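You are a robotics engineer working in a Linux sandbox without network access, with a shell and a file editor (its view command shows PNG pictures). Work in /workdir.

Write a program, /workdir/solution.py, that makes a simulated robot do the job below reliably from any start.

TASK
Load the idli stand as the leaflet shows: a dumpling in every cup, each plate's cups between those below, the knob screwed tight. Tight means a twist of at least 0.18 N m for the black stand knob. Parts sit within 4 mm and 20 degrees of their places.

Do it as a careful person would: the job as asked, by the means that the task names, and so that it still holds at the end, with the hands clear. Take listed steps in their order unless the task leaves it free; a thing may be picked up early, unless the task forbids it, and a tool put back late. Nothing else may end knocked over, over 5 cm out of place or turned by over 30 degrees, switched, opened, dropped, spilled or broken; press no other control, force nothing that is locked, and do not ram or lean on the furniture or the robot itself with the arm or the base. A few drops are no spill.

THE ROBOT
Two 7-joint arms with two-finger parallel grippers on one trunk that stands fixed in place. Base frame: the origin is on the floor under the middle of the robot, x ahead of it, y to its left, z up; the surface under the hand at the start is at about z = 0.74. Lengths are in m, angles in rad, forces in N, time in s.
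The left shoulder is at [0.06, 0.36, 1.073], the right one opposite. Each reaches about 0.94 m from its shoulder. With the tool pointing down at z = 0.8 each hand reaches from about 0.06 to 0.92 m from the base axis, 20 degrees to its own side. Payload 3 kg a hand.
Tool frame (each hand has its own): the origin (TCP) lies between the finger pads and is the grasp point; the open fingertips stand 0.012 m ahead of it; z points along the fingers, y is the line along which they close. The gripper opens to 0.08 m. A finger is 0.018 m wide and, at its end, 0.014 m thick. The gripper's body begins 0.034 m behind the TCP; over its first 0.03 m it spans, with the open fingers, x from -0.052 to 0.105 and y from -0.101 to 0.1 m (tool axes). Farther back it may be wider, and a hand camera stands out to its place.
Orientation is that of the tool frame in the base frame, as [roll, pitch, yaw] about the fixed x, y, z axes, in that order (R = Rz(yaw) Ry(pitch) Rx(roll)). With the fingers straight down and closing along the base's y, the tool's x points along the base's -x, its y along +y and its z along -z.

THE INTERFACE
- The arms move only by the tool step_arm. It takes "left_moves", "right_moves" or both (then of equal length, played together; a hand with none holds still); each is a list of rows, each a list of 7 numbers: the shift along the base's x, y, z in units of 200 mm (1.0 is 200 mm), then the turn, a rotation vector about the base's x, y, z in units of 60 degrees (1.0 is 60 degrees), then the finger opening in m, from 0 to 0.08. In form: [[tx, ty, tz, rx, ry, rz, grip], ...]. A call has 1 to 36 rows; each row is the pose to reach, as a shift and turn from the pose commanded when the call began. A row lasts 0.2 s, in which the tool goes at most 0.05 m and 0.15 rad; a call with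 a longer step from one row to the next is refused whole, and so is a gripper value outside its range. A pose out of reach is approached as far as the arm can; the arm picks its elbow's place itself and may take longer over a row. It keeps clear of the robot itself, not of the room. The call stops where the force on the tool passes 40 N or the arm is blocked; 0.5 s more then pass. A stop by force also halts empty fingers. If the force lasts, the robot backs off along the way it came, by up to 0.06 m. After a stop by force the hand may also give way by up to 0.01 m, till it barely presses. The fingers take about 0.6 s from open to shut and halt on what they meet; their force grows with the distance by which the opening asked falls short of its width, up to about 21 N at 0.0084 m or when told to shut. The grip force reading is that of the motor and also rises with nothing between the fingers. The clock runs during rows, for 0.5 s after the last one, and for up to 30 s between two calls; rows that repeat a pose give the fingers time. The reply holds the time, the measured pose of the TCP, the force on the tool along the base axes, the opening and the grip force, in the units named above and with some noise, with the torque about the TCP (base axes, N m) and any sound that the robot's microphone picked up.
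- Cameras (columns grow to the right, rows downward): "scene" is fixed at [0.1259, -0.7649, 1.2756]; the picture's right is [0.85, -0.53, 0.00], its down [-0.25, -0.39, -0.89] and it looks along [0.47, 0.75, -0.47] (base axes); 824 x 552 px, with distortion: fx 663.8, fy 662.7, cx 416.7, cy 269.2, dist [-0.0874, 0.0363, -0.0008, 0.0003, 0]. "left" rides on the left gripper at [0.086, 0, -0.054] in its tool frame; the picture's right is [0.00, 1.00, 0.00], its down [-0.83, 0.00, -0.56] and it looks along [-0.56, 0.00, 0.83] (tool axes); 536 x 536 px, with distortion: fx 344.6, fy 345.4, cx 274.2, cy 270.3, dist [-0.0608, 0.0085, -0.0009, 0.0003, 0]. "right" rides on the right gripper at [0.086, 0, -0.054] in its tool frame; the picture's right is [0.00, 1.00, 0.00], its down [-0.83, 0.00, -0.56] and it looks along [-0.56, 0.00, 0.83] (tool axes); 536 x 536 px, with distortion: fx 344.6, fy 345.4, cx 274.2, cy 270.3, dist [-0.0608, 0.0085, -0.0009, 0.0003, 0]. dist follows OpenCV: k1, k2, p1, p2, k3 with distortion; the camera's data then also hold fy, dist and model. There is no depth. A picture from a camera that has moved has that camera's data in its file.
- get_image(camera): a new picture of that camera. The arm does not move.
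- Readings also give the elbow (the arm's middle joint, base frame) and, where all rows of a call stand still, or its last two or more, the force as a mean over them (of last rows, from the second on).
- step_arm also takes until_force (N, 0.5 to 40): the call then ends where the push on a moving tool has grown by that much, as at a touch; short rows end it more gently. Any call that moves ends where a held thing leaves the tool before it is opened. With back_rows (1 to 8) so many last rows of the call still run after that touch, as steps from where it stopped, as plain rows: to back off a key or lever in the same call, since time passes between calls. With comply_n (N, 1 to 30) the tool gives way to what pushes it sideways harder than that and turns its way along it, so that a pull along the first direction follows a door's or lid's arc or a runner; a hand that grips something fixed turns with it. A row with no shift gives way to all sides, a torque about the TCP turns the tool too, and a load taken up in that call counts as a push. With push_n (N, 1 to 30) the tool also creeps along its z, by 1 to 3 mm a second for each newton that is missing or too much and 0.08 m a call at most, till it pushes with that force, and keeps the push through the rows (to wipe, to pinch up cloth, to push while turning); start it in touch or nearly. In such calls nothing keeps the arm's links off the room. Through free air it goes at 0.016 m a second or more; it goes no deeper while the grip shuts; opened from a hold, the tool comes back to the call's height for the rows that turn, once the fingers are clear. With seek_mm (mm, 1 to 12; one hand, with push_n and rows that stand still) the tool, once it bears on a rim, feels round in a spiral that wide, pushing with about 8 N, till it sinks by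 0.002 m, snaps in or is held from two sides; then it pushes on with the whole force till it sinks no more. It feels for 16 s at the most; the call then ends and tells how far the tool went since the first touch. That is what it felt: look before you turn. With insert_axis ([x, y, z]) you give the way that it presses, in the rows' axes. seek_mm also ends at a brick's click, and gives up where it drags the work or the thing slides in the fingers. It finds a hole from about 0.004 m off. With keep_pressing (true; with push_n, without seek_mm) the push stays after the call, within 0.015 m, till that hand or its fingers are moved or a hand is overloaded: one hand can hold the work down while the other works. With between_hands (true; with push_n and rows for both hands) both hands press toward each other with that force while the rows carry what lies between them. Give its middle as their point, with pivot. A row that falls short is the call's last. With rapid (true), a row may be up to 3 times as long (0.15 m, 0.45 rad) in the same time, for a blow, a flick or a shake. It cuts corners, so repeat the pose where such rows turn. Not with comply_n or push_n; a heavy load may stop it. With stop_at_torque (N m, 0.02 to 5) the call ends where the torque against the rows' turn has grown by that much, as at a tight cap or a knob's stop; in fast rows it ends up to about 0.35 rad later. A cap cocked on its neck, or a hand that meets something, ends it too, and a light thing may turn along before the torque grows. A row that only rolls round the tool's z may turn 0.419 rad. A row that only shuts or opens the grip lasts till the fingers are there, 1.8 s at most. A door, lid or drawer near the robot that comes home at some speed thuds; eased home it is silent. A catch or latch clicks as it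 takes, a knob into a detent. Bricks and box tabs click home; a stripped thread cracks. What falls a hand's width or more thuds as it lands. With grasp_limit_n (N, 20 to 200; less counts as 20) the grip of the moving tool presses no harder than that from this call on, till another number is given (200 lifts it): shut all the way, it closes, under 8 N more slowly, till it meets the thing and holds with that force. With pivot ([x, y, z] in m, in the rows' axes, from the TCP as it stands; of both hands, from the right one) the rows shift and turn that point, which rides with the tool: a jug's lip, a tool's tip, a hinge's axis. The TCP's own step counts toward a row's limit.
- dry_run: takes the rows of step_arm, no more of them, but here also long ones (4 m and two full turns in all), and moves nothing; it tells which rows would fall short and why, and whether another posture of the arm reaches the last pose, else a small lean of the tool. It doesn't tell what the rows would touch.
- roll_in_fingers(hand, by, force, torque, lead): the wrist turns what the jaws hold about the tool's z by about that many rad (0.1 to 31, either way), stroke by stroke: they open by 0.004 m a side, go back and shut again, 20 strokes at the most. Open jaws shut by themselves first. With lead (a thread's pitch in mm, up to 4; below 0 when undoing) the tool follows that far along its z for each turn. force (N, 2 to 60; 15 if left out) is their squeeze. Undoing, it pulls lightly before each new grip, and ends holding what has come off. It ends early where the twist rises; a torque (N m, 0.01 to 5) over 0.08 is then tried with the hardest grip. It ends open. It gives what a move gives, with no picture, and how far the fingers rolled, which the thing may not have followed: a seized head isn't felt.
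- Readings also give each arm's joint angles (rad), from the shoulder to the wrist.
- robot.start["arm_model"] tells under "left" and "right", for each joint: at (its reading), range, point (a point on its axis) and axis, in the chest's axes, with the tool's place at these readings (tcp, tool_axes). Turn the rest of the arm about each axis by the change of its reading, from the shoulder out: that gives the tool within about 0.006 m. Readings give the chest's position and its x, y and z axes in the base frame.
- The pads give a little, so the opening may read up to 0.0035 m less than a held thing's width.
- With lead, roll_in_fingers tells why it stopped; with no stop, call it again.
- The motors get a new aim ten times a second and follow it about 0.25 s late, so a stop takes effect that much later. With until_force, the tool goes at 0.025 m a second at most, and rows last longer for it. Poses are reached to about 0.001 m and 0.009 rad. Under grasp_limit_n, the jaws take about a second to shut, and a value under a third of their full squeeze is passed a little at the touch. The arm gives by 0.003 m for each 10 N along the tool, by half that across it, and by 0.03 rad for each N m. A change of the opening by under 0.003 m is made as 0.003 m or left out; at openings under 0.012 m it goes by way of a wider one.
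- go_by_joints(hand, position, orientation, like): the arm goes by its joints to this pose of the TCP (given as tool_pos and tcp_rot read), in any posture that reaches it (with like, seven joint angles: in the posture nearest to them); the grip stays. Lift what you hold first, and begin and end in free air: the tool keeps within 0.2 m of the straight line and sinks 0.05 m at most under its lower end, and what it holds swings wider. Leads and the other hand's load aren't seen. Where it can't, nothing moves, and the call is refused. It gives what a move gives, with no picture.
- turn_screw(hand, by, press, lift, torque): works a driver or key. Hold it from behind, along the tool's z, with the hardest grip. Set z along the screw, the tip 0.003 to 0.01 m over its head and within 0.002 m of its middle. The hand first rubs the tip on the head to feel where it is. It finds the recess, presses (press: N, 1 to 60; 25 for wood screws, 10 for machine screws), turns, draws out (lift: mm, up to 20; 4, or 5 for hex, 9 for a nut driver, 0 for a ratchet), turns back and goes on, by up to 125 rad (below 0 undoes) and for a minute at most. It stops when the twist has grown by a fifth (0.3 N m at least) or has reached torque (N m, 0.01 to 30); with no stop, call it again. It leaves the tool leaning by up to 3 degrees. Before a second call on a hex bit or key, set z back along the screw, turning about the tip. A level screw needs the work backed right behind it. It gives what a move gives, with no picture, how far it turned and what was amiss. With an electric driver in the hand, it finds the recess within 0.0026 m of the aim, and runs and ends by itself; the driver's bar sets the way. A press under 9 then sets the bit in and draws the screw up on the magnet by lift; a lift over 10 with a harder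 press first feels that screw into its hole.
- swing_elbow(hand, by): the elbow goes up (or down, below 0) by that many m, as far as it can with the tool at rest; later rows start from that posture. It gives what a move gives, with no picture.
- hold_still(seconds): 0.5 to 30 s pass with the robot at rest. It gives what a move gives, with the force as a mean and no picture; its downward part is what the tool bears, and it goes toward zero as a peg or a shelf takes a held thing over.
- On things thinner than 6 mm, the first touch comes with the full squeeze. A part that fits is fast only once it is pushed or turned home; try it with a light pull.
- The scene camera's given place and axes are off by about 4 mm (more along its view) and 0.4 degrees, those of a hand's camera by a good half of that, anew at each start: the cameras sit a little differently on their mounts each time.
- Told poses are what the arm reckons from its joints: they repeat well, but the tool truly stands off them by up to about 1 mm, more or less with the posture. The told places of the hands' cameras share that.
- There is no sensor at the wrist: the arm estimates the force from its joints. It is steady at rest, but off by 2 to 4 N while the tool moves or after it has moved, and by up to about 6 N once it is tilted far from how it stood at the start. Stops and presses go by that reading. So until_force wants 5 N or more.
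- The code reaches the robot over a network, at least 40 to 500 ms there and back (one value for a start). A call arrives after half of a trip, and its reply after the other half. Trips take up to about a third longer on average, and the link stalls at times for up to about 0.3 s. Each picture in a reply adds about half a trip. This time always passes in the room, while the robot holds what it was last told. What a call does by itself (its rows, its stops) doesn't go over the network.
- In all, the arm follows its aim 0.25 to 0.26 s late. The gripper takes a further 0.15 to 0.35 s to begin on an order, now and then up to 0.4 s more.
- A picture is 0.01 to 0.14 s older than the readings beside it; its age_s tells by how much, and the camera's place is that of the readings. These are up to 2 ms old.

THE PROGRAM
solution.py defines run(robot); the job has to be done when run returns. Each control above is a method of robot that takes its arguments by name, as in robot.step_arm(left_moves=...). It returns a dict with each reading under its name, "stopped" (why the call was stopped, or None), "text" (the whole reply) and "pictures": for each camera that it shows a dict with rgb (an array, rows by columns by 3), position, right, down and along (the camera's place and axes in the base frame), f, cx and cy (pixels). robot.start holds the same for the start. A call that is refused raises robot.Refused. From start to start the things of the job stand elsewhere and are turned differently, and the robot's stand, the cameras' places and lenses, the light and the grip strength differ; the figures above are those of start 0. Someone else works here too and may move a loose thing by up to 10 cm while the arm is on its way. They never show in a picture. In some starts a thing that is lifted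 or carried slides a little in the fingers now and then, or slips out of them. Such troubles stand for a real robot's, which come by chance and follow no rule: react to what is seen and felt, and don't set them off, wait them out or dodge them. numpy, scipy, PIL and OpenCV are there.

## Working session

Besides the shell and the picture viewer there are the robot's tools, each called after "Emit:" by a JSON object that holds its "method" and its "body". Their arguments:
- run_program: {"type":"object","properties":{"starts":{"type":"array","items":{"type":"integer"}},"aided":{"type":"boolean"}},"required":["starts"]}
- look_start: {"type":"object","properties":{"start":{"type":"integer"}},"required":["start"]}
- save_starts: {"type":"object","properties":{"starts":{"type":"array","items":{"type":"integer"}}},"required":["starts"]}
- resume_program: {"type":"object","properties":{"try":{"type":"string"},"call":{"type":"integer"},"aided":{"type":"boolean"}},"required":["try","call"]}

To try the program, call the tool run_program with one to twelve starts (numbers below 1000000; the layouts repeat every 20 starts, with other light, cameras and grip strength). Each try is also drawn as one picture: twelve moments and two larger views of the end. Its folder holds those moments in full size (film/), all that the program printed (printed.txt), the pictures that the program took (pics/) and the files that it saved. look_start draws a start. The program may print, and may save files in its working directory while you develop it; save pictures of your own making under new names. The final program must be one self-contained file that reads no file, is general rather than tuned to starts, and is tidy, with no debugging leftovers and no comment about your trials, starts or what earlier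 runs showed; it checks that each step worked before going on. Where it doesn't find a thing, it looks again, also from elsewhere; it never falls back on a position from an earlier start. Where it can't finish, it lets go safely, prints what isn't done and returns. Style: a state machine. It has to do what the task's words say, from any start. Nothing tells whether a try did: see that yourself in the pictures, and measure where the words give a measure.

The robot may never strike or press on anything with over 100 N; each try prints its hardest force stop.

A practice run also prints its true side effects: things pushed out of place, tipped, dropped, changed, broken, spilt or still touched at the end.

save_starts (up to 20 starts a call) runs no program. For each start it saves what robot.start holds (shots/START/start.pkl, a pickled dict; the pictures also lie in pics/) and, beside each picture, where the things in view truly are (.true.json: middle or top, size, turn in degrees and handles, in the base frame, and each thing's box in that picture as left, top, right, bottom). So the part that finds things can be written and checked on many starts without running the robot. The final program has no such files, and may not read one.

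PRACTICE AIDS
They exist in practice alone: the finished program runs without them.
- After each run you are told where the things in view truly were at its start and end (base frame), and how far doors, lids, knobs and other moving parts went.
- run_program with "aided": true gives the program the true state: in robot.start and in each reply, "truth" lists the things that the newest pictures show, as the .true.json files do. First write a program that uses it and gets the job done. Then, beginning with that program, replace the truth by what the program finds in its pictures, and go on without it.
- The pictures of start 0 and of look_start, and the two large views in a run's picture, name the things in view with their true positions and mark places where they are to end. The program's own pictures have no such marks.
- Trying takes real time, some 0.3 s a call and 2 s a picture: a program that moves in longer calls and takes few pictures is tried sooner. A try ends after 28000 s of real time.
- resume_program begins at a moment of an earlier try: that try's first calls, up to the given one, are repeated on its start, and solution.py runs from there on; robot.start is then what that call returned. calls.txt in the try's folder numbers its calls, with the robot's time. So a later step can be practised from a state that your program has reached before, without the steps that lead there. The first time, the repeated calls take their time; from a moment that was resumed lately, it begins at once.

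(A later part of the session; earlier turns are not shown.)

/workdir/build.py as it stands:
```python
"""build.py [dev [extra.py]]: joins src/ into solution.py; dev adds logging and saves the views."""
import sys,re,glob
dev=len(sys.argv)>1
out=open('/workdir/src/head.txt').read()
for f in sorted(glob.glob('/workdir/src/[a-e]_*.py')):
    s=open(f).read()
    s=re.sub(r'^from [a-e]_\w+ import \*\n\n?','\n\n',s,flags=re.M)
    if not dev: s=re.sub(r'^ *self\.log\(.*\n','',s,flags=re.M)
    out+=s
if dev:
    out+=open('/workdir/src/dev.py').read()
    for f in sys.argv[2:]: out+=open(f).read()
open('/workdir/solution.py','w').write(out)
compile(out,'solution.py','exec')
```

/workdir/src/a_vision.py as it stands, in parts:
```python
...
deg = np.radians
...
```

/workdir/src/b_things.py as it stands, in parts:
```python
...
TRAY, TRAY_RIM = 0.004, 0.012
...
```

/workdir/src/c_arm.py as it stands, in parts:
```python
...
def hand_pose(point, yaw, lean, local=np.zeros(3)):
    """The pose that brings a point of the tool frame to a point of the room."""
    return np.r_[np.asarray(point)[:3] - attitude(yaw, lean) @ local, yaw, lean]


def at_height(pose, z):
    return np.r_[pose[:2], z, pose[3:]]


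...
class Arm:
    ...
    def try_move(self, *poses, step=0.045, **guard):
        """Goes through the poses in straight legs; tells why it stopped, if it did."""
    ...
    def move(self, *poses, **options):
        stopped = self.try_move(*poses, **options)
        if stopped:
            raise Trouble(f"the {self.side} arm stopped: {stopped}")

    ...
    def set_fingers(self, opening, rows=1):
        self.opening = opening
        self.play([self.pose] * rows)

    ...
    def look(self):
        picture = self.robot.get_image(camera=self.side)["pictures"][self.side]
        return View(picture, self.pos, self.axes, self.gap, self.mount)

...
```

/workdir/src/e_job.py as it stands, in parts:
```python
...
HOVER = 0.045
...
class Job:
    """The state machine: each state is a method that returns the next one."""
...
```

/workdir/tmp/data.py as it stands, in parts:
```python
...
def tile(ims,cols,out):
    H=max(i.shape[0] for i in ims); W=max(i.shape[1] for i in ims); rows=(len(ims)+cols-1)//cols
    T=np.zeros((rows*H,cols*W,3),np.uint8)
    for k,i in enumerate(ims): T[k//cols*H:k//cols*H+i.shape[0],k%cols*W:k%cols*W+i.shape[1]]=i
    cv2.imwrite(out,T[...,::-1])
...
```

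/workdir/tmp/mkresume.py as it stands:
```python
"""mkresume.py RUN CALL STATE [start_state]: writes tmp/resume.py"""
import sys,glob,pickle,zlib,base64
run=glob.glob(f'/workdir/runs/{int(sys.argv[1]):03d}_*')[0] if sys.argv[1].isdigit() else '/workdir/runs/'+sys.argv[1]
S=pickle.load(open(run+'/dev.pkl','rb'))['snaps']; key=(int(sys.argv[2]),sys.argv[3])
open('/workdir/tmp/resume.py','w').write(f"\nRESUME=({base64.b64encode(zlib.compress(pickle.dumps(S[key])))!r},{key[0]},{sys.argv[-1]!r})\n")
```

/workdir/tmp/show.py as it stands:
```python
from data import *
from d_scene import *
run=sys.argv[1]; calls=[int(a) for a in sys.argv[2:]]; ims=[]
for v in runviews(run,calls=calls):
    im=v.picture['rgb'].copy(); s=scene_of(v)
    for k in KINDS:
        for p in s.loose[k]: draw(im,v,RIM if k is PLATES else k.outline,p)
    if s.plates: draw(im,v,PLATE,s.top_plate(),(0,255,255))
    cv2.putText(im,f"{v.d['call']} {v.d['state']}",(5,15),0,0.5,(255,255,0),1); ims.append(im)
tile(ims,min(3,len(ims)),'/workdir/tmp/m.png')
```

```bash
cd /workdir; cut -c1-200 runs/014_start3/log.txt | grep -v -E "^ *[0-9]+ (grip|cup|held)" | head -130; tail -2 runs/014_start3/log.txt
```

```text
  13 calib left [-1.36 0.768 -2.39 2.49 0.863 1.05] 0.7437 0.317
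  27 calib right [-2.3 -1.92 3.02 -1.14 -1.44 2.8] 0.7435 0.4495
  45 survey {'plate': 4, 'spacer': 3, 'dumpling': 12, 'knob': 3} [0.536 0.0211 0.74] 0.6946
  50 approach plate left [0.576 0.372 0.746 0.536] [65 38] 34.31 [-0.161 -0.686 -0.549 0.328]
  57 load plate [0.519 0.614 -0.745] [0.103 0.205 -0.0339] 0.837
  57 rod [0 0] [-1.27 -1.75] 0.6409 [0.551] [0.913]
  61 poke [0 -0.165 2.23] [0.439 0.26 -9.77] None [-1.0, 1.5, 2.3]
  62 down True [0.763 -0.306 0.676] None [-1.9, 2.8, 1.3]
  67 inspect plate dz -0.7223 yaw 1.421 at [537 19.2] [0.854] [0.423 0.276 0.254] off [0 0 0] collar 0.08874 0000
  70 approach dumpling left [0.53 0.175 0.744 0] [-35 12] -35 [0.0692 -0.886 0 0]
  73   ! grip step_arm stopped in row 2 (left hand): the held thing left the tool; the commanded pose is now the measured one []
  84 inspect dumpling dz -1.346 yaw 0.9803 at [537 18.4] [0.826] [0.286 0.238 0.601] off [0 0 1.05] collar 0.02551 0010
  87 approach dumpling left [0.606 0.176 0.744 0] [-35 12] -35 [-0.841 -0.678 0 0]
 101 inspect dumpling dz -0.7166 yaw 1.377 at [537 19.4] [0.848] [0.761 0.3 0.729] off [0.605 0 2.43] collar 0.1202 1010
 104 approach dumpling left [0.455 0.174 0.744 0] [-35 12] -35 [0.561 -0.467 0 0]
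 118 inspect dumpling dz -0.813 yaw 1.358 at [536 19.4] [0.871] [0.873 0.747 0.756] off [0.341 2.61 3.95] collar 0.01983 1110
 124 approach spacer right [0.439 0.0337 0.74 0] [170 38] 145 [-0.199 -1.16 -0.215 0]
 131 load spacer [0.575 -0.309 -1.23] [0 0 0] 0.7069
 131 rod [1.06 -0.966] [0.711 0.127] 0.6521 [0.556] [0.823]
 135 poke [-0.0392 -0.338 2.73] [0.261 -0.537 -9.97] None [-1.4, 1.1, -0.5]
 136 down True [-0.523 -0.234 -0.909] None [-0.2, 2.1, 0.3]
 141 inspect spacer dz -0.51 yaw 1.352 at [535 19] [0.854] [0.853 0.681 0.639] off [0.548 2.2 3.31] collar 0.5354 1111
 144 approach plate right [0.419 -0.331 0.741 0.191] [65 38] 114.1 [0.491 2.97 3.68 -0.59]
 151 load plate [-0.475 0.182 -0.367] [-0.164 0.439 0.632] 0.8111
 151 rod [0 0] [1.6 -0.726] 0.7435 [0.688] [0.922]
 155 poke [-0.132 0.221 2.37] [-0.332 0.321 -9.73] None [-0.1, 0.2, 0.8]
 156 down True [-1.15 0.31 -0.724] None [0.1, 0.7, 0.0]
 161 inspect plate dz -0.3987 yaw 59.26 at [536 18.2] [0.712] [0.243 0.191 0.149] off [0 0 0] collar 0.07973 0000
 163 approach dumpling right [0.56 -0.142 0.744 0] [60 0] 60 [-0.983 0.453 0 0]
 181 inspect dumpling dz -0.5015 yaw 58.18 at [537 19.2] [0.609] [0.771 0.165 0.0735] off [1.9 0 0] collar -0.04401 1000
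 183 approach dumpling right [0.485 -0.137 0.744 0] [40 12] 40 [-0.196 -0.168 0 0]
 198 inspect dumpling dz 0.6736 yaw 60.4 at [537 17.6] [0.598] [0.775 0.174 0.28] off [1.26 0 6.52] collar 0.09596 1010
 200 inspect dumpling dz -1.101 yaw 58.15 at [537 18.9] [0.622] [0.781 0.18 0.0768] off [2.09 0 3.88] collar -0.03089 1010
 202 inspect dumpling dz -0.005657 yaw 58.85 at [536 17.9] [0.574] [0.82 0.104 0.13] off [0.841 0 5.73] collar 0.09739 1010
 220 survey {'plate': 2, 'spacer': 2, 'dumpling': 8, 'knob': 3} [0.535 0.0212 0.74] 0.6946
 222 inspect None dz -0.1722 yaw 60.31 at [537 18.9] [0.602] [0.776 0.166 0.237] off [1.72 0 0] collar 0.2062 1000
 224 approach dumpling left [0.529 0.245 0.744 0] [-15 12] -15 [0.419 -1.54 0 0]
 227   ! grip step_arm stopped in row 2 (left hand): the held thing left the tool; the commanded pose is now the measured one []
 239 inspect dumpling dz -0.542 yaw 59.28 at [537 17.7] [0.745] [0.797 0.183 0.555] off [0.372 0 0.181] collar -0.2027 1010
 241 approach dumpling left [0.605 0.245 0.744 0] [-10 12] -10 [-0.846 0.372 0 0]
 259 inspect dumpling dz -1.002 yaw 59.01 at [537 17.6] [0.782] [0.821 0.67 0.638] off [0.456 0.646 0.282] collar 0.1165 1110
 261 approach spacer left [0.364 0.24 0.744 0] [-90 38] -105 [0.362 -0.468 0 0]
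 268 load spacer [-0.109 -0.784 -1.46] [0 0 0] 0.7244
 268 rod [0.288 1.29] [-0.232 0.965] 0.6422 [0.637] [0.685]
 272 poke [0.49 0.186 2.56] [-0.0102 -0.314 -10] None [0.9, -1.6, 0.5]
 273 down True [-0.0557 -0.438 -0.169] None [-0.3, -1.0, 0.3]
 278 inspect spacer dz -1.243 yaw 59.1 at [537 18.1] [0.754] [0.803 0.669 0.567] off [0.508 0.888 0.478] collar 0.3898 1111
 280 inspect spacer dz -0.622 yaw 58.99 at [537 18.6] [0.791] [0.771 0.854 0.735] off [0.729 1.75 0.714] collar 0.7923 1111
 282 approach plate left [0.402 0.37 0.745 0.0113] [35 38] 34.35 [-0.279 -0.582 -0.257 0.48]
 289 load plate [0.37 0.571 -0.242] [0.772 0.317 -0.426] 0.8734
 289 rod [0 0] [-1.88 -0.105] 0.3767 [0.255] [0.679]
 293 poke [0.688 -0.28 2.8] [-0.0483 0.369 -9.5] None [0.7, 1.0, 2.1]
 294 down True [0.0295 0.209 0.294] None [-1.6, 1.5, 4.9]
 299 inspect plate dz -0.7881 yaw 11.6 at [536 18.5] [0.903] [0.484 0.21 0.244] off [0 0 0] collar 0.1457 0000
 301 approach dumpling left [0.454 0.244 0.744 0] [-15 12] -15 [0.21 -1.16 0 0]
 315 inspect dumpling dz -1.319 yaw 11.59 at [536 18.9] [0.893] [0.455 0.344 0.338] off [5.01 0 0] collar 0.1284 1000
 317 inspect dumpling dz -0.3143 yaw 11.65 at [535 18.5] [0.723] [0.172 0.307 0.176] off [3.41 0 0] collar 0.01578 1000
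 320 inspect dumpling dz 0.4218 yaw 11.47 at [535 18.9] [0.785] [0.194 0.206 0.0425] off [1.89 0 0] collar -0.009098 1000
 337 survey {'plate': 1, 'spacer': 1, 'dumpling': 6, 'knob': 1} [0.535 0.0181 0.74] 0.6946
 339 inspect None dz -0.08664 yaw 11.53 at [535 18.2] [0.745] [0.218 0.133 -0.0428] off [0 0 0] collar -0.1346 0000
 341 approach dumpling right [0.484 -0.137 0.744 0] [-60 12] -60 [0.0636 1.12 0 0]
 355 inspect dumpling dz -1.018 yaw 11.11 at [536 18.4] [0.719] [0.774 0.139 0.077] off [2.77 0 0] collar 0.07428 1000
 357 approach dumpling right [0.634 -0.148 0.744 0] [140 12] 140 [0.645 1.21 0 0]
 371 inspect dumpling dz -1.024 yaw 11.57 at [535 18.8] [0.74] [0.823 0.77 0.143] off [2.35 2.19 0] collar 0.08816 1100
 373 approach dumpling right [0.553 -0.211 0.744 0] [15 12] 15 [1.03 -1.24 0 0]
 391 inspect dumpling dz -0.3312 yaw 11.44 at [535 18.7] [0.767] [0.755 0.787 0.892] off [1.94 2 1.97] collar -0.05191 1110
 394 approach spacer right [0.39 -0.197 0.744 0] [-90 38] -75 [-0.381 -0.486 0 0]
 401 load spacer [0.512 -1.51 -0.804] [0 0 0] 0.9045
 401 rod [-1.26 -0.0661] [-0.517 -0.335] 0.6454 [0.578] [0.757]
 405 poke [0.551 0.376 2.9] [-0.349 -0.624 -9.8] None [0.0, 1.2, -1.4]
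 406 down True [-0.929 -0.19 -0.0919] None [-2.1, -0.1, -1.5]
 411 inspect spacer dz -0.4471 yaw 11.44 at [535 18.2] [0.769] [0.725 0.789 0.884] off [1.97 2.34 2] collar 0.5609 1111
 413 approach plate right [0.594 -0.344 0.741 0.714] [95 38] 114.1 [-2.08 3.92 3.53 -0.754]
 420 load plate [-0.53 0.231 0.47] [-0.681 0.685 0.877] 0.8171
 420 rod [0 0] [-0.105 -0.433] 0.5428 [0.449] [0.795]
 424 poke [0.235 -0.765 2.53] [-0.165 0.135 -10.3] None [0.0, 2.2, 2.0]
 425 down True [-1.8 0.754 -0.783] None [-2.8, 3.0, 0.9]
 430 inspect plate dz 0.09105 yaw 58.2 at [535 18.7] [0.72] [0.188 0.187 0.0703] off [0 0 0] collar 0.06324 0000
 432 approach dumpling right [0.479 -0.207 0.744 0] [20 12] 20 [0 0.6 0 0]
 448 inspect dumpling dz -0.3862 yaw 58.28 at [536 17.8] [0.797] [0.168 0.0855 0.143] off [3.76 0 0] collar 0.0484 1000
 450 inspect dumpling dz -0.02634 yaw 58.15 at [535 18.8] [0.736] [0.111 0.21 0.0847] off [3.23 0 0] collar 0.07976 1000
 452 inspect dumpling dz -0.02552 yaw 58.2 at [534 17.9] [0.749] [0.0126 0.116 0.107] off [4.69 0 0] collar 0.1999 1000
 470 survey {'plate': 0, 'spacer': 0, 'dumpling': 3, 'knob': 1} [0.534 0.0204 0.74] 0.6946
 472 inspect None dz -0.1345 yaw 58.31 at [535 18.9] [0.777] [0.202 0.251 0.26] off [0 0 0] collar 0.2047 0000
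 474 approach dumpling left [0.453 0.244 0.744 0] [-15 12] -15 [1.04 -1.29 0 0]
 488 inspect dumpling dz 0.05464 yaw 58.18 at [536 18.9] [0.825] [0.172 0.267 0.423] off [0 4.66 0] collar 0.1178 0100
 490 inspect dumpling dz -0.4584 yaw 58.29 at [535 18.7] [0.728] [0.168 0.174 0.354] off [0 4.56 0] collar 0.04629 0100
 492 inspect dumpling dz -0.1291 yaw 58.25 at [535 18.8] [0.71] [0.263 0.091 0.289] off [0 3.54 0] collar 0.1217 0100
 510 survey {'plate': 0, 'spacer': 0, 'dumpling': 3, 'knob': 1} [0.535 0.0173 0.74] 0.6946
 512 inspect None dz 0.04414 yaw 58.32 at [535 18.1] [0.788] [0.227 0.206 0.15] off [0 0 0] collar 0.1962 0000
 514 approach dumpling right [0.63 -0.217 0.744 0] [15 12] 15 [-0.654 0.804 0 0]
 532 inspect dumpling dz -0.7309 yaw 58.48 at [536 18.5] [0.736] [0.794 0.114 0.158] off [2.04 0 0] collar -0.01842 1000
 535 approach dumpling left [0.453 0.244 0.744 0] [-15 12] -15 [1.6 -0.694 0.215 0]
 549 inspect dumpling dz -0.8702 yaw 58.47 at [536 18.9] [0.819] [0.84 0.261 0.336] off [2.07 4.91 0] collar 0.2433 1100
 551 inspect dumpling dz 0.14 yaw 58.29 at [536 18.8] [0.777] [0.844 0.154 0.344] off [1.67 5.11 0] collar 0.04051 1100
 553 inspect dumpling dz -0.3821 yaw 58.04 at [535 19.2] [0.682] [0.846 0.185 0.305] off [1.44 3.62 0] collar 0.1144 1100
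 571 survey {'plate': 0, 'spacer': 0, 'dumpling': 2, 'knob': 1} [0.535 0.0178 0.74] 0.6946
 573 inspect None dz -0.356 yaw 58.49 at [536 18.2] [0.778] [0.8 0.159 0.156] off [1.73 0 0] collar 0.2496 1000
 576 approach dumpling left [0.454 0.244 0.744 0] [-15 12] -15 [1.27 -0.712 0.215 0]
 590 inspect dumpling dz -0.8151 yaw 58.42 at [536 19.1] [0.816] [0.822 0.246 0.356] off [2 4.83 0] collar 0.2112 1100
 592 inspect dumpling dz 0.339 yaw 58.26 at [536 18.5] [0.764] [0.836 0.152 0.351] off [1.67 5.34 0] collar -0.02187 1100
 594 inspect dumpling dz -0.5299 yaw 58.08 at [535 19.3] [0.697] [0.829 0.174 0.27] off [1.48 3.56 0] collar 0.1606 1100
 612 survey {'plate': 0, 'spacer': 0, 'dumpling': 2, 'knob': 1} [0.534 0.0169 0.74] 0.6946
 614 inspect None dz -0.2115 yaw 58.45 at [536 17.8] [0.768] [0.82 0.16 0.183] off [1.77 0 0] collar 0.1648 1000
 617 approach dumpling left [0.455 0.244 0.744 0] [-15 12] -15 [0.613 -0.861 0.215 0]
 631 inspect dumpling dz -0.9091 yaw 58.37 at [536 18.9] [0.819] [0.816 0.258 0.334] off [2.1 4.79 0] collar 0.04189 1100
 633 inspect dumpling dz 0.657 yaw 58.22 at [536 18.6] [0.786] [0.826 0.216 0.359] off [1.72 4.99 0] collar -0.01329 1100
 635 inspect dumpling dz -0.6581 yaw 58.07 at [535 19.1] [0.755] [0.832 0.278 0.279] off [1.45 7.41 0] collar 0.08065 1100
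 653 survey {'plate': 0, 'spacer': 0, 'dumpling': 2, 'knob': 1} [0.535 0.0174 0.74] 0.6946
 655 inspect None dz 0.1736 yaw 58.58 at [536 19] [0.748] [0.819 0.16 0.161] off [1.5 0 0] collar 0.27 1000
 658 approach dumpling left [0.453 0.245 0.744 0] [-15 12] -15 [2.11 -1.79 0.215 0]
 672 inspect dumpling dz -0.8468 yaw 58.45 at [536 19.2] [0.822] [0.81 0.219 0.325] off [2.02 4.76 0] collar 0.1816 1100
 674 inspect dumpling dz 0.32 yaw 58.27 at [536 18.4] [0.776] [0.848 0.195 0.368] off [1.73 4.69 0] collar -0.01849 1100
 676 inspect dumpling dz -0.629 yaw 58.06 at [535 18.4] [0.76] [0.822 0.268 0.275] off [1.35 7.7 0] collar 0.08694 1100
 694 survey {'plate': 0, 'spacer': 0, 'dumpling': 2, 'knob': 1} [0.535 0.0185 0.74] 0.6946
 696 inspect None dz 0.09801 yaw 58.57 at [536 19.2] [0.763] [0.809 0.184 0.174] off [1.54 0 0] collar 0.1808 1000
 699 approach dumpling left [0.454 0.245 0.744 0] [-15 12] -15 [1.8 -2.16 0.215 0]
 713 inspect dumpling dz -1.136 yaw 58.38 at [536 18.9] [0.823] [0.835 0.108 0.348] off [2.23 1.1 0] collar 0.1144 1100
 715 inspect dumpling dz 0.5333 yaw 58.35 at [536 18.9] [0.777] [0.844 0.2 0.372] off [1.68 4.78 0] collar -0.001288 1100
 732 survey {'plate': 0, 'spacer': 0, 'dumpling': 2, 'knob': 1} [0.535 0.0184 0.74] 0.6946
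 734 inspect None dz -0.07195 yaw 58.55 at [536 18.6] [0.753] [0.808 0.13 0.112] off [1.62 0 0] collar 0.2421 1000
 737 approach dumpling left [0.454 0.245 0.744 0] [-15 12] -15 [1.99 -1.19 0.215 0]
 751 inspect dumpling dz -1.043 yaw 58.47 at [536 19.2] [0.814] [0.835 0.226 0.31] off [2.2 5.02 0] collar 0.1034 1100
 753 inspect dumpling dz 0.2434 yaw 58.32 at [536 19.3] [0.787] [0.85 0.196 0.365] off [1.69 4.69 0] collar -0.01743 1100
 770 survey {'plate': 0, 'spacer': 0, 'dumpling': 2, 'knob': 1} [0.535 0.0186 0.74] 0.6946
 772 inspect None dz -0.04789 yaw 58.53 at [536 18.9] [0.762] [0.822 0.189 0.118] off [1.58 0 0] collar 0.2133 1000
 775 approach dumpling left [0.454 0.245 0.744 0] [-15 12] -15 [1.14 -1.75 0.215 0]
 789 inspect dumpling dz -0.6827 yaw 58.45 at [536 18.9] [0.817] [0.84 0.212 0.3] off [1.94 4.77 0] collar 0.1193 1100
 791 inspect dumpling dz 0.3619 yaw 58.28 at [536 18.6] [0.801] [0.848 0.228 0.388] off [1.69 4.81 0] collar -0.06646 1100
 793 inspect dumpling dz -0.3363 yaw 58.05 at [535 19.3] [0.76] [0.839 0.211 0.284] off [1.52 4.54 0] collar 0.1174 1100
1527 inspect None dz 0.3138 yaw 58.94 at [536 19.1] [0.733] [0.807 0.137 0.128] off [1.6 0 0] collar 0.1437 1000
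cpu 941
```

```bash
cd /workdir; grep -E " (grip|held|approach dumpling)" runs/014_start3/log.txt | head -60 | cut -c1-130; sed -n 180,200p runs/014_start3/calls.txt | cut -c1-250; ls runs/014_start3; cd tmp; python show.py 014_start3 183 191 301 308 432 441; grep -n "cup " ../runs/014_start3/log.txt | head -12
```

```text
  54 grip 0.0181 [0.459 -0.225 0.19]
  70 approach dumpling left [0.53 0.175 0.744 0] [-35 12] -35 [0.0692 -0.886 0 0]
  73   ! grip step_arm stopped in row 2 (left hand): the held thing left the tool; the commanded pose is now the measured one []
  74 grip 0.0344 [0.698 0.279 0.376]
  77 held 0.6862 0.0344
  87 approach dumpling left [0.606 0.176 0.744 0] [-35 12] -35 [-0.841 -0.678 0 0]
  91 grip 0.0346 [-0.0846 -0.0218 -0.0242]
  94 held 0.5001 0.0346
 104 approach dumpling left [0.455 0.174 0.744 0] [-35 12] -35 [0.561 -0.467 0 0]
 108 grip 0.0357 [-0.102 -0.0461 -0.0242]
 111 held 0.647 0.0357
 128 grip 0.0169 [-0.299 -0.305 -0.809]
 148 grip 0.0181 [-0.284 -0.397 -0.109]
 163 approach dumpling right [0.56 -0.142 0.744 0] [60 0] 60 [-0.983 0.453 0 0]
 171 grip 0.0337 [-0.363 0.214 0]
 174 held 0.6287 0.0337
 183 approach dumpling right [0.485 -0.137 0.744 0] [40 12] 40 [-0.196 -0.168 0 0]
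 188 grip 0.0358 [-0.865 -0.0613 -0.809]
 191 held -0.7048 0.0358
 224 approach dumpling left [0.529 0.245 0.744 0] [-15 12] -15 [0.419 -1.54 0 0]
 227   ! grip step_arm stopped in row 2 (left hand): the held thing left the tool; the commanded pose is now the measured one []
 229 grip 0.0358 [-0.011 -0.0302 0.0758]
 232 held 0.7204 0.0358
 241 approach dumpling left [0.605 0.245 0.744 0] [-10 12] -10 [-0.846 0.372 0 0]
 249 grip 0.034 [0.156 0.359 0.176]
 252 held 0.6344 0.034
 265 grip 0.0171 [0.0902 0.185 -0.424]
 286 grip 0.0181 [0 -0.228 0.121]
 301 approach dumpling left [0.454 0.244 0.744 0] [-15 12] -15 [0.21 -1.16 0 0]
 305 grip 0.036 [-0.0737 -0.389 -0.524]
 308 held -0.3641 0.036
 341 approach dumpling right [0.484 -0.137 0.744 0] [-60 12] -60 [0.0636 1.12 0 0]
 345 grip 0.0357 [-0.894 0.291 0.0907]
 348 held 0.5647 0.0356
 357 approach dumpling right [0.634 -0.148 0.744 0] [140 12] 140 [0.645 1.21 0 0]
 361 grip 0.0358 [-0.842 0.273 -0.809]
 364 held 0.7037 0.0358
 373 approach dumpling right [0.553 -0.211 0.744 0] [15 12] 15 [1.03 -1.24 0 0]
 381 grip 0.034 [-1.41 -0.0118 -0.409]
 384 held 0.3971 0.034
 398 grip 0.0171 [-1.3 0.0741 -0.409]
 417 grip 0.0181 [-0.942 0.304 -0.704]
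 432 approach dumpling right [0.479 -0.207 0.744 0] [20 12] 20 [0 0.6 0 0]
 438 grip 0.0356 [-1.24 -0.128 -0.909]
 441 held -0.2023 0.0356
 474 approach dumpling left [0.453 0.244 0.744 0] [-15 12] -15 [1.04 -1.29 0 0]
 478 grip 0.036 [0.0454 0.161 -0.424]
 481 held -0.118 0.036
 514 approach dumpling right [0.63 -0.217 0.744 0] [15 12] 15 [-0.654 0.804 0 0]
 522 grip 0.0342 [-0.983 0.0867 -1.01]
 525 held 0.6673 0.0342
 535 approach dumpling left [0.453 0.244 0.744 0] [-15 12] -15 [1.6 -0.694 0.215 0]
 539 grip 0.036 [-0.393 0.375 -0.0242]
 542 held -0.7748 0.036
 576 approach dumpling left [0.454 0.244 0.744 0] [-15 12] -15 [1.27 -0.712 0.215 0]
 580 grip 0.036 [-0.475 0.287 -0.724]
 583 held -0.844 0.036
 617 approach dumpling left [0.455 0.244 0.744 0] [-15 12] -15 [0.613 -0.861 0.215 0]
 621 grip 0.036 [0.0466 -0.461 -0.524]
 624 held -0.5189 0.036
180 341.8 s step_arm
181 342.0 s get_image
182 348.9 s step_arm
183 349.0 s get_image
184 351.9 s step_arm
185 353.6 s step_arm
186 355.1 s step_arm
187 356.2 s step_arm
188 358.0 s step_arm
189 360.3 s step_arm
190 363.3 s step_arm
191 363.4 s get_image
192 365.9 s step_arm
193 367.4 s step_arm
194 368.7 s step_arm
195 369.8 s step_arm
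196 371.6 s step_arm
197 372.9 s step_arm
198 373.1 s get_image
199 380.5 s step_arm
200 380.7 s get_image
calls.txt
dev.pkl
film
film.png
log.txt
pics
printed.txt
solution.py
15:  77 cup 2 0.9201 [-85 12] [-0.0946 -0.0419 0]
20:  94 cup 0 0.8675 [35 12] [-1.37 0.921 0]
25: 111 cup 1 2.194 [-205 12] [-0.423 -0.491 0]
44: 174 cup 0 0.6661 [90 12] [0.0865 -1.15 0]
49: 191 cup 2 0.5316 [-30 12] [0.731 -1.29 0]
59: 232 cup 2 0.7376 [-90 12] [-1.47 -0.568 0]
64: 252 cup 1 0.7632 [-150 12] [0.59 0.403 0]
84: 308 cup 0 0.02432 [-15 22] [-1.45 0.203 0]
93: 348 cup 0 0.002644 [35 12] [0.0157 -0.805 0]
98: 364 cup 1 0.07697 [100 22] [-0.655 -0.458 0]
103: 384 cup 2 0.9822 [-80 22] [-0.394 -0.824 0]
122: 441 cup 0 0.0001813 [40 12] [0.226 -1.11 0]
```

View /workdir/tmp/m.png

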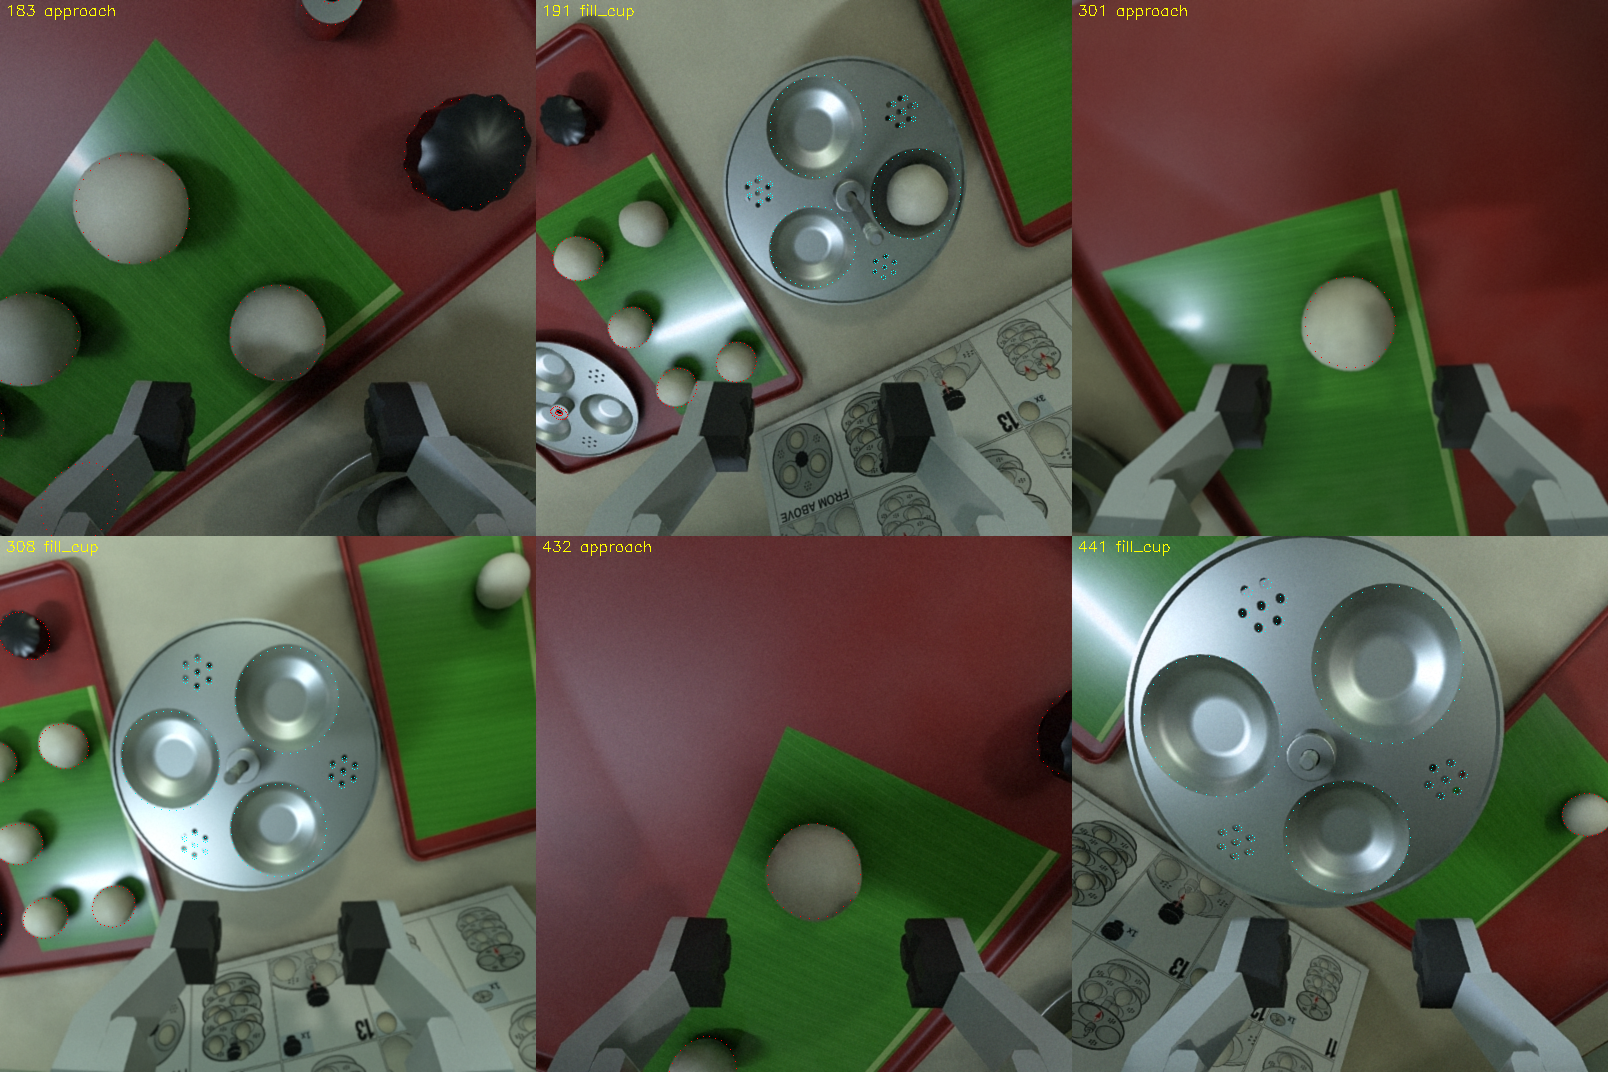

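```bash
cd /workdir; python tmp/mkresume.py 014_start3 70 grip exp && cat > tmp/x1.py <<'E'
def exp(self):
    arm=self.arm
    def show(tag): 
        r=arm.reply; self.log(tag,'gap',arm.gap,'F',r[arm.side+'_gripper_force'],r['stopped'])
    self.log(arm.reply['text'])
    for p,yaw in (((0.4545,0.2435),-15),((0.530,0.174),-35)):
        g=hand_pose(np.r_[p,arm.table+TRAY+0.023],deg(yaw),deg(12)); arm.opening=0.05
        arm.move(at_height(arm.pose,g[2]+HOVER),at_height(g,g[2]+HOVER)); arm.look()
        arm.move(g,step=0.02)
        for ask in (0.037,0.036,0.035,0.034,0.033,0.032,0.030):
            arm.set_fingers(0.044,2); arm.set_fingers(ask,3); show(f'ask {ask}'); arm.set_fingers(ask,3); show('   again')
        arm.set_fingers(0.0); arm.set_fingers(0.0,5); show('shut'); self.log(arm.reply['text'])
        arm.set_fingers(0.05,3); arm.move(at_height(g,g[2]+HOVER)); arm.look()
    for ask in (0.036,0.034,0.030):
        arm.set_fingers(0.044,2); arm.set_fingers(ask,3); show(f'empty {ask}'); arm.set_fingers(ask,3); show('   again')
Job.exp=exp
E
python build.py dev tmp/x1.py tmp/resume.py
```

```text
(no output)
```

Emit:
{"method": "resume_program", "body": {"try": "014_start3", "call": 70}}

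```text
start 3: the program ran to its end; ended at 231 s after 67 calls; force stops 0; side effects: dumpling broken; dumpling broken; picture: runs/015_start3/film.png
truly, at the start (base frame, m): idli stand middle [0.538, 0.02, 0.826], turned -100.0 degrees; idli plate middle [0.402, 0.369, 0.756], turned -89.0 degrees; rice dumpling middle [0.455, 0.243, 0.761], turned -89.0 degrees; rice dumpling middle [0.53, 0.244, 0.761], turned -39.0 degrees; rice dumpling middle [0.605, 0.244, 0.761], turned 11.0 degrees; steel spacer middle [0.365, 0.24, 0.754], turned -89.0 degrees; idli plate middle [0.42, -0.328, 0.756], turned -79.0 degrees; rice dumpling middle [0.481, -0.205, 0.761], turned -74.0 degrees; rice dumpling middle [0.556, -0.211, 0.761], turned -24.0 degrees; rice dumpling middle [0.63, -0.216, 0.761], turned 26.0 degrees; steel spacer middle [0.391, -0.197, 0.754], turned -94.0 degrees; idli plate middle [0.576, 0.371, 0.756], turned -59.0 degrees; rice dumpling middle [0.456, 0.173, 0.761], turned -49.0 degrees; rice dumpling middle [0.531, 0.174, 0.761], turned 1.0 degrees; rice dumpling middle [0.606, 0.174, 0.761], turned 51.0 degrees; steel spacer middle [0.441, 0.033, 0.75], turned 165.0 degrees
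truly, at the end (base frame, m): idli stand middle [0.537, 0.019, 0.826], turned -100.0 degrees; idli plate middle [0.402, 0.369, 0.756], turned -89.0 degrees; rice dumpling middle [0.456, 0.244, 0.761], turned -90.0 degrees; rice dumpling middle [0.53, 0.244, 0.761], turned -39.0 degrees; rice dumpling middle [0.605, 0.244, 0.761], turned 11.0 degrees; steel spacer middle [0.365, 0.24, 0.754], turned -89.0 degrees; idli plate middle [0.42, -0.328, 0.756], turned -79.0 degrees; rice dumpling middle [0.481, -0.205, 0.761], turned -74.0 degrees; rice dumpling middle [0.556, -0.211, 0.761], turned -24.0 degrees; rice dumpling middle [0.63, -0.216, 0.761], turned 26.0 degrees; steel spacer middle [0.391, -0.197, 0.754], turned -94.0 degrees; idli plate middle [0.537, 0.019, 0.77], turned -89.0 degrees; rice dumpling middle [0.456, 0.173, 0.761], turned -49.0 degrees; rice dumpling middle [0.519, 0.158, 0.753], turned -30.0 degrees; rice dumpling middle [0.606, 0.174, 0.761], turned 51.0 degrees; steel spacer middle [0.441, 0.033, 0.75], turned 165.0 degrees
```

```bash
cd /workdir; cat runs/$(ls runs | tail -1)/log.txt | cut -c1-400
```

```text
  70 taken
  75 ask 0.037 gap 0.037 F 0 None
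  76    again gap 0.037 F 0.1 None
  78 ask 0.036 gap 0.0363 F 0.9 None
  79    again gap 0.0363 F 0.3 None
  81 ask 0.035 gap 0.0353 F 1.1 None
  82    again gap 0.0353 F 0.9 None
  84   ! exp step_arm stopped in row 3 (left hand): the held thing left the tool; the commanded pose is now the measured one []
  84 ask 0.034 gap 0.0321 F 3.3 stopped in row 3 (left hand): the held thing left the tool; the commanded pose is now the measured one
  85    again gap 0.0337 F 1.5 None
  87 ask 0.033 gap 0.0333 F 2.1 None
  88    again gap 0.0333 F 1.6 None
  90 ask 0.032 gap 0.0329 F 2.6 None
  91   ! exp step_arm stopped in row 3 (left hand): the held thing left the tool; the commanded pose is now the measured one []
  91    again gap 0.0315 F 0.1 stopped in row 3 (left hand): the held thing left the tool; the commanded pose is now the measured one
  93 ask 0.03 gap 0.0302 F 1.8 None
  94   ! exp step_arm stopped in row 1 (left hand): the held thing left the tool; the commanded pose is now the measured one []
  94    again gap 0.0302 F 2 stopped in row 1 (left hand): the held thing left the tool; the commanded pose is now the measured one
  96 shut gap 0.012 F 29.4 None
  96 t: 174.6
left_tool_pos: [0.455, 0.2436, 0.767]
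left_tcp_rot: [3.138, -0.211, 2.878]
left_contact_force: [-1.7, -0.5, 1.3]
left_mean force: [-1.57, -0.39, 1.23]
left_moment: [-0.1, -0.3, -0.04]
left_finger_gap: 0.012
left_gripper_force: 29.4
left_joint angles: [0.204, 0.372, 0.072, 2.512, -0.059, 0.471, 0.063]
left_elbow: [0.246, 0.316, 1.338]
right_tool_pos: [0.3892, -0.4805, 1.0989]
right_tcp_rot: [3.138, -0.003, -3.138]
right_contact_force: [-0.5, 1.8, -1.8]
right_mean force: [-0.53, 1.77, -1.72]
right_moment: [-0.16, -0.01, -0.16]
right_finger_gap: 0.0799
right_gripper_force: 0.0
right_joint angles: [-0.077, -0.661, -0.241, 2.599, -0.155, 1.199, -0.213]
right_elbow: [-0.072, -0.3689, 1.372]
left joints allow a turn about the tool's z of: [4.363, -2.793]
chest position: [-0.0002, -0.0001, 1.0731]
chest axes: [[1.0, 0.0, 0.0], [0.0, 1.0, 0.0], [0.0, 0.0, 1.0]]
 104 ask 0.037 gap 0.0372 F 0.1 None
 105    again gap 0.0372 F 0.3 None
 107   ! exp step_arm stopped in row 3 (left hand): the held thing left the tool; the commanded pose is now the measured one []
 107 ask 0.036 gap 0.0295 F 11 stopped in row 3 (left hand): the held thing left the tool; the commanded pose is now the measured one
 108    again gap 0.0357 F 0.5 None
 110   ! exp step_arm stopped in row 3 (left hand): the held thing left the tool; the commanded pose is now the measured one []
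 110 ask 0.035 gap 0.035 F 0.6 stopped in row 3 (left hand): the held thing left the tool; the commanded pose is now the measured one
 111    again gap 0.0349 F 0.8 None
 113 ask 0.034 gap 0.0343 F 0.9 None
 114    again gap 0.0343 F 0.9 None
 116   ! exp step_arm stopped in row 3 (left hand): the held thing left the tool; the commanded pose is now the measured one []
 116 ask 0.033 gap 0.0305 F 24 stopped in row 3 (left hand): the held thing left the tool; the commanded pose is now the measured one
 117    again gap 0.0332 F 0.9 None
 119   ! exp step_arm stopped in row 3 (left hand): the held thing left the tool; the commanded pose is now the measured one []
 119 ask 0.032 gap 0.0307 F 27.4 stopped in row 3 (left hand): the held thing left the tool; the commanded pose is now the measured one
 120    again gap 0.0319 F 0.6 None
 122 ask 0.03 gap 0.0304 F 1.6 None
 123    again gap 0.0304 F 2.1 None
 125 shut gap 0.0129 F 21.7 None
 125 t: 215.1
left_tool_pos: [0.5296, 0.1737, 0.7669]
left_tcp_rot: [3.138, -0.208, 2.534]
left_contact_force: [-1.5, 0.4, 7.2]
left_mean force: [0.14, 0.39, 1.34]
left_moment: [-0.04, -0.13, -0.02]
left_finger_gap: 0.0129
left_gripper_force: 21.7
left_joint angles: [0.265, 0.529, 0.112, 2.197, -0.185, 0.628, -0.079]
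left_elbow: [0.28, 0.2911, 1.3041]
right_tool_pos: [0.3892, -0.4805, 1.0989]
right_tcp_rot: [3.138, -0.003, -3.138]
right_contact_force: [-0.6, 0.6, -2.9]
right_mean force: [-0.73, 0.56, -2.84]
right_moment: [-0.03, -0.19, -0.1]
right_finger_gap: 0.0799
right_gripper_force: 0.1
right_joint angles: [-0.077, -0.661, -0.241, 2.599, -0.155, 1.199, -0.213]
right_elbow: [-0.0721, -0.3691, 1.3721]
left joints allow a turn about the tool's z of: [4.014, -2.967]
chest position: [-0.0002, -0.0001, 1.0731]
chest axes: [[1.0, 0.0, 0.0], [0.0, 1.0, 0.0], [0.0, 0.0, 1.0]]
 130 empty 0.036 gap 0.0358 F 0.1 None
 131    again gap 0.0358 F 0 None
 133 empty 0.034 gap 0.0339 F 0 None
 134    again gap 0.0339 F 0 None
 136 empty 0.03 gap 0.03 F 0.1 None
 137    again gap 0.03 F 0.1 None
cpu 0
```

```bash
cd /workdir/tmp; ls ../runs/015_start3/pics | grep png | tail -6; python - <<'E'
from data import *
import glob
fs=sorted(glob.glob('/workdir/runs/015_start3/pics/*_left.png'))[-4:]
tile([cv2.imread(f)[...,::-1] for f in fs],4,'m.png')
E
grep -l -i "overshoot\|finger_gap" ../runs/0*/printed.txt; cat ../runs/015_start3/calls.txt | sed -n 72,128p | awk '{printf "%s:%s ",$1,$2}'
```

```text
090_left.png
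092_left.png
123_left.png
125_left.png
156_left.png
../runs/003_start0/printed.txt
../runs/008_start0/printed.txt
../runs/009_start0/printed.txt
72:141.0 73:142.4 74:143.9 75:145.4 76:146.7 77:148.0 78:149.7 79:151.0 80:152.3 81:153.9 82:155.2 83:156.7 84:158.1 85:159.9 86:161.2 87:162.6 88:163.9 89:165.4 90:167.1 91:168.3 92:169.4 93:170.9 94:171.6 95:172.9 96:174.6 97:176.5 98:177.4 99:177.6 100:179.5 101:179.7 102:181.1 103:182.4 104:183.9 105:185.2 106:186.6 107:188.4 108:189.7 109:191.0 110:192.6 111:193.8 112:195.3 113:196.8 114:198.1 115:199.4 116:201.4 117:202.7 118:204.2 119:206.1 120:207.4 121:208.9 122:210.4 123:211.7 124:213.4 125:215.1 126:216.8 127:217.9 128:218.1 
```

View /workdir/tmp/m.png

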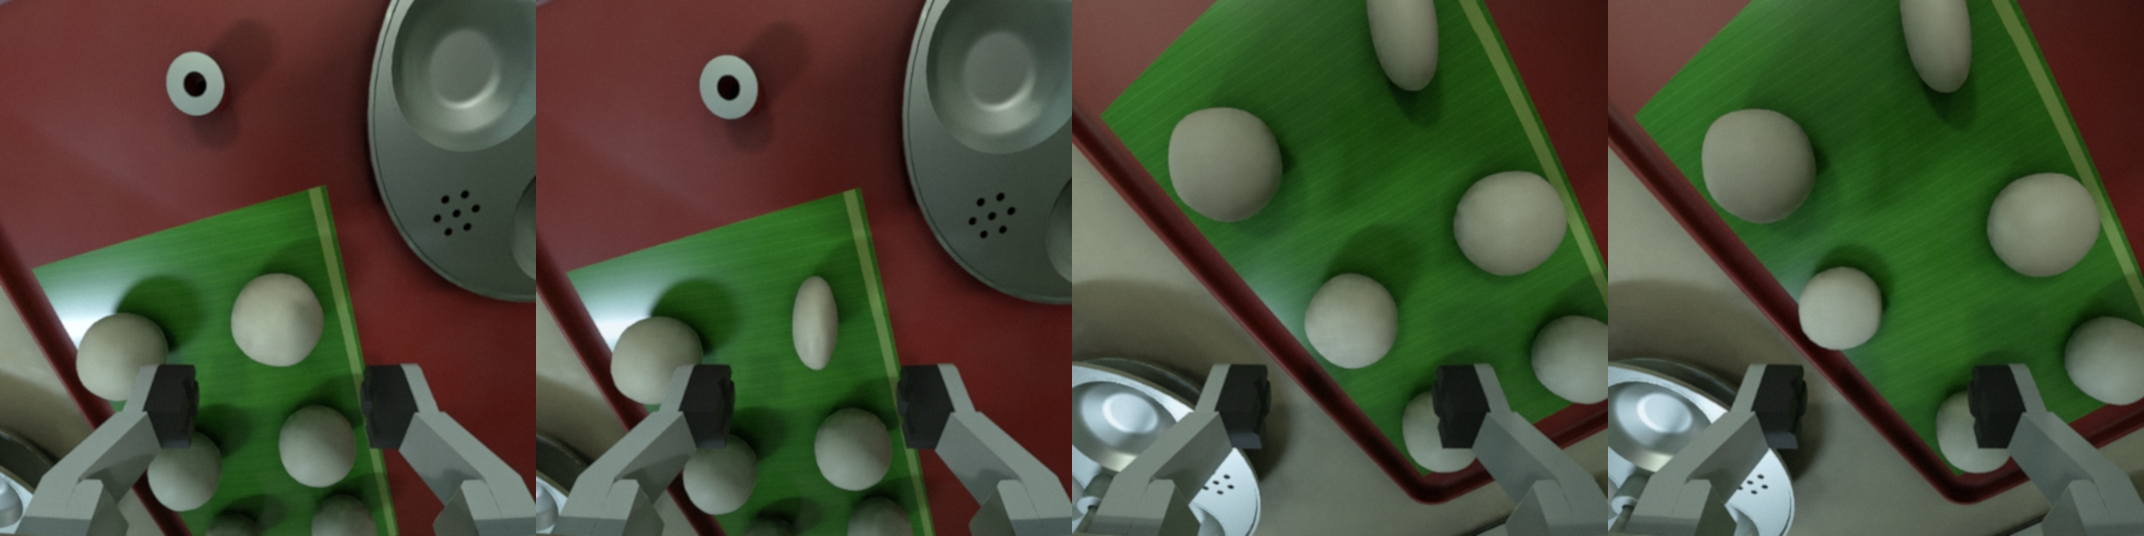

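```bash
cd /workdir; grep -v "^left_\|^right_\|^chest\|^t:" runs/003_start0/printed.txt | head -70 | cut -c1-200; grep -h "gap" runs/009_start0/printed.txt | head -50 | cut -c1-160
```

```text
move t 1.6 right [0.4496, -0.3496, 1.06] [3.14, 0.004, -3.14] F [-0.2, -1.3, -0.1] M [0.39, -0.07, -0.04] gap 0.08 gf 0.1 stop None
move t 3.4 left [0.7629, 0.139, 1.0494] [3.138, 0.443, 3.138] F [0.2, 0.1, -1.3] M [0.01, -0.1, -0.04] gap 0.08 gf 0.0 stop None
move t 5.0 left [0.7637, 0.0007, 1.0488] [-3.136, 0.454, -3.136] F [1.9, 0.4, -1.7] M [-0.11, 0.14, -0.06] gap 0.08 gf 0.2 stop None
move t 6.7 left [0.6925, 0.1403, 0.9492] [-3.136, 0.457, -3.14] F [2.5, -0.5, -0.4] M [0.12, 0.08, -0.05] gap 0.08 gf 0.1 stop None
move t 8.3 left [0.6938, -0.0, 0.9479] [3.131, 0.447, 3.14] F [1.0, 1.4, -2.9] M [-0.09, -0.08, -0.1] gap 0.08 gf 0.1 stop None
left joints allow a turn about the tool's z of: [4.887, -1.92]
dict_keys(['stopped', 'text', 't', 'left_tool_pos', 'left_tcp_rot', 'left_contact_force', 'left_moment', 'left_finger_gap', 'left_gripper_force', 'left_joint angles', 'left_elbow', 'right_tool_pos', '
move t 10.0 left [0.5989, 0.0999, 1.0506] [-3.138, 0.002, 3.141] F [0.9, 0.7, -1.3] M [-0.02, 0.0, -0.04] gap 0.08 gf 0.0 stop None
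move t 13.4 left [0.512, 0.4246, 0.8632] [-3.139, -0.602, 3.14] F [1.5, -0.5, -0.7] M [-0.06, 0.21, -0.14] gap 0.08 gf 0.1 stop None
move t 15.9 left [0.47, 0.4275, 0.8096] [3.14, 0.0, -3.142] F [0.5, 0.9, -3.5] M [0.06, -0.07, -0.02] gap 0.08 gf 0.1 stop None
move t 18.2 left [0.4318, 0.2977, 0.8091] [3.14, 0.0, -3.142] F [-0.8, 0.7, -2.3] M [0.0, -0.13, 0.07] gap 0.08 gf 0.0 stop None
move t 20.5 left [0.4328, 0.2965, 0.9608] [3.14, 0.0, -3.142] F [0.8, 0.8, -1.4] M [-0.1, -0.04, -0.05] gap 0.08 gf 0.0 stop None
move t 23.3 left [0.5396, 0.0613, 0.9399] [-3.136, -0.002, -3.14] F [1.3, -0.7, -2.2] M [0.11, -0.03, -0.01] gap 0.08 gf 0.1 stop None
move t 26.4 left [0.45, 0.349, 0.9994] [3.14, 0.002, 3.141] F [1.7, -0.1, -1.7] M [0.01, 0.05, 0.11] gap 0.08 gf 0.0 stop None
move t 28.8 right [0.4314, -0.0888, 0.9495] [-3.14, 0.0, -3.14] F [-0.2, 0.0, 2.0] M [0.51, -0.1, -0.09] gap 0.08 gf 0.1 stop None
move t 30.2 right [0.4324, -0.0886, 0.811] [3.142, 0.0, -3.14] F [-0.5, -1.0, 0.8] M [0.34, 0.03, -0.26] gap 0.08 gf 0.1 stop None
move t 31.9 right [0.4314, -0.0899, 0.9491] [3.142, 0.002, 3.142] F [-1.1, -1.3, -0.8] M [0.24, -0.03, -0.06] gap 0.08 gf 0.1 stop None
 t 102.4 left [0.5969, 0.2987, 0.7657] [3.138, -0.213, 1.664] F [3.3, -0.2, -1.9] M [-0.01, 0.19, 0.25] gap 0.0296 gf 8.7 stop None
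left_finger_gap: 0.0296
right_finger_gap: 0.08
 t 103.7 left [0.597, 0.2988, 0.7658] [3.138, -0.213, 1.664] F [3.4, -0.2, -2.0] M [-0.02, 0.18, 0.25] gap 0.0354 gf 6.0 stop None
 t 104.8 left [0.5969, 0.2988, 0.7657] [3.138, -0.213, 1.664] F [3.4, -0.2, -1.8] M [-0.02, 0.2, 0.25] gap 0.0345 gf 0.0 stop None
 t 105.9 left [0.5969, 0.2988, 0.7658] [3.138, -0.213, 1.664] F [3.3, -0.2, -1.9] M [-0.02, 0.18, 0.25] gap 0.0348 gf 0.5 stop None
move t 106.8 left [0.597, 0.2988, 0.7858] [3.138, -0.213, 1.664] F [3.5, 0.6, -1.0] M [-0.09, 0.21, 0.13] gap 0.0348 gf 0.4 stop None
move t 107.6 left [0.5963, 0.2997, 0.8055] [3.138, -0.213, 1.665] F [1.5, -0.6, -0.9] M [0.09, 0.16, -0.01] gap 0.0348 gf 1.2 stop None
```

```bash
cd /workdir; cat > tmp/x1.py <<'E'
ASK=0.033
def exp(self):
    arm=self.arm
    def show(tag): 
        r=arm.reply; return f"{arm.gap*1e3:.1f}/{r[arm.side+'_gripper_force']}{'!' if r['stopped'] else ''}"
    for p,yaw in (((0.4545,0.2435),-15),((0.530,0.244),-15),((0.605,0.244),-15),((0.606,0.174),-35),((0.530,0.174),-35),((0.456,0.173),-35)):
        g=hand_pose(np.r_[p,arm.table+TRAY+0.023],deg(yaw),deg(12)); arm.opening=0.05
        arm.move(at_height(arm.pose,g[2]+HOVER),at_height(g,g[2]+HOVER)); arm.look()
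        arm.move(g,step=0.02)
        for k in range(5):
            o=[]
            for n in range(3): arm.set_fingers(ASK,2); o.append(show(''))
            if k==4:
                s=arm.try_move(at_height(g,g[2]+0.03)); o.append('up '+show('')); arm.look(); arm.try_move(g,step=0.01); o.append(show(''))
            self.log(*o); arm.set_fingers(0.05,2)
        arm.move(at_height(g,g[2]+HOVER)); arm.look()
    for k in range(8):
        arm.set_fingers(0.05,2); arm.set_fingers(ASK,2); self.log('empty',show(''))
Job.exp=exp
E
python build.py dev tmp/x1.py tmp/resume.py
```

```text
(no output)
```

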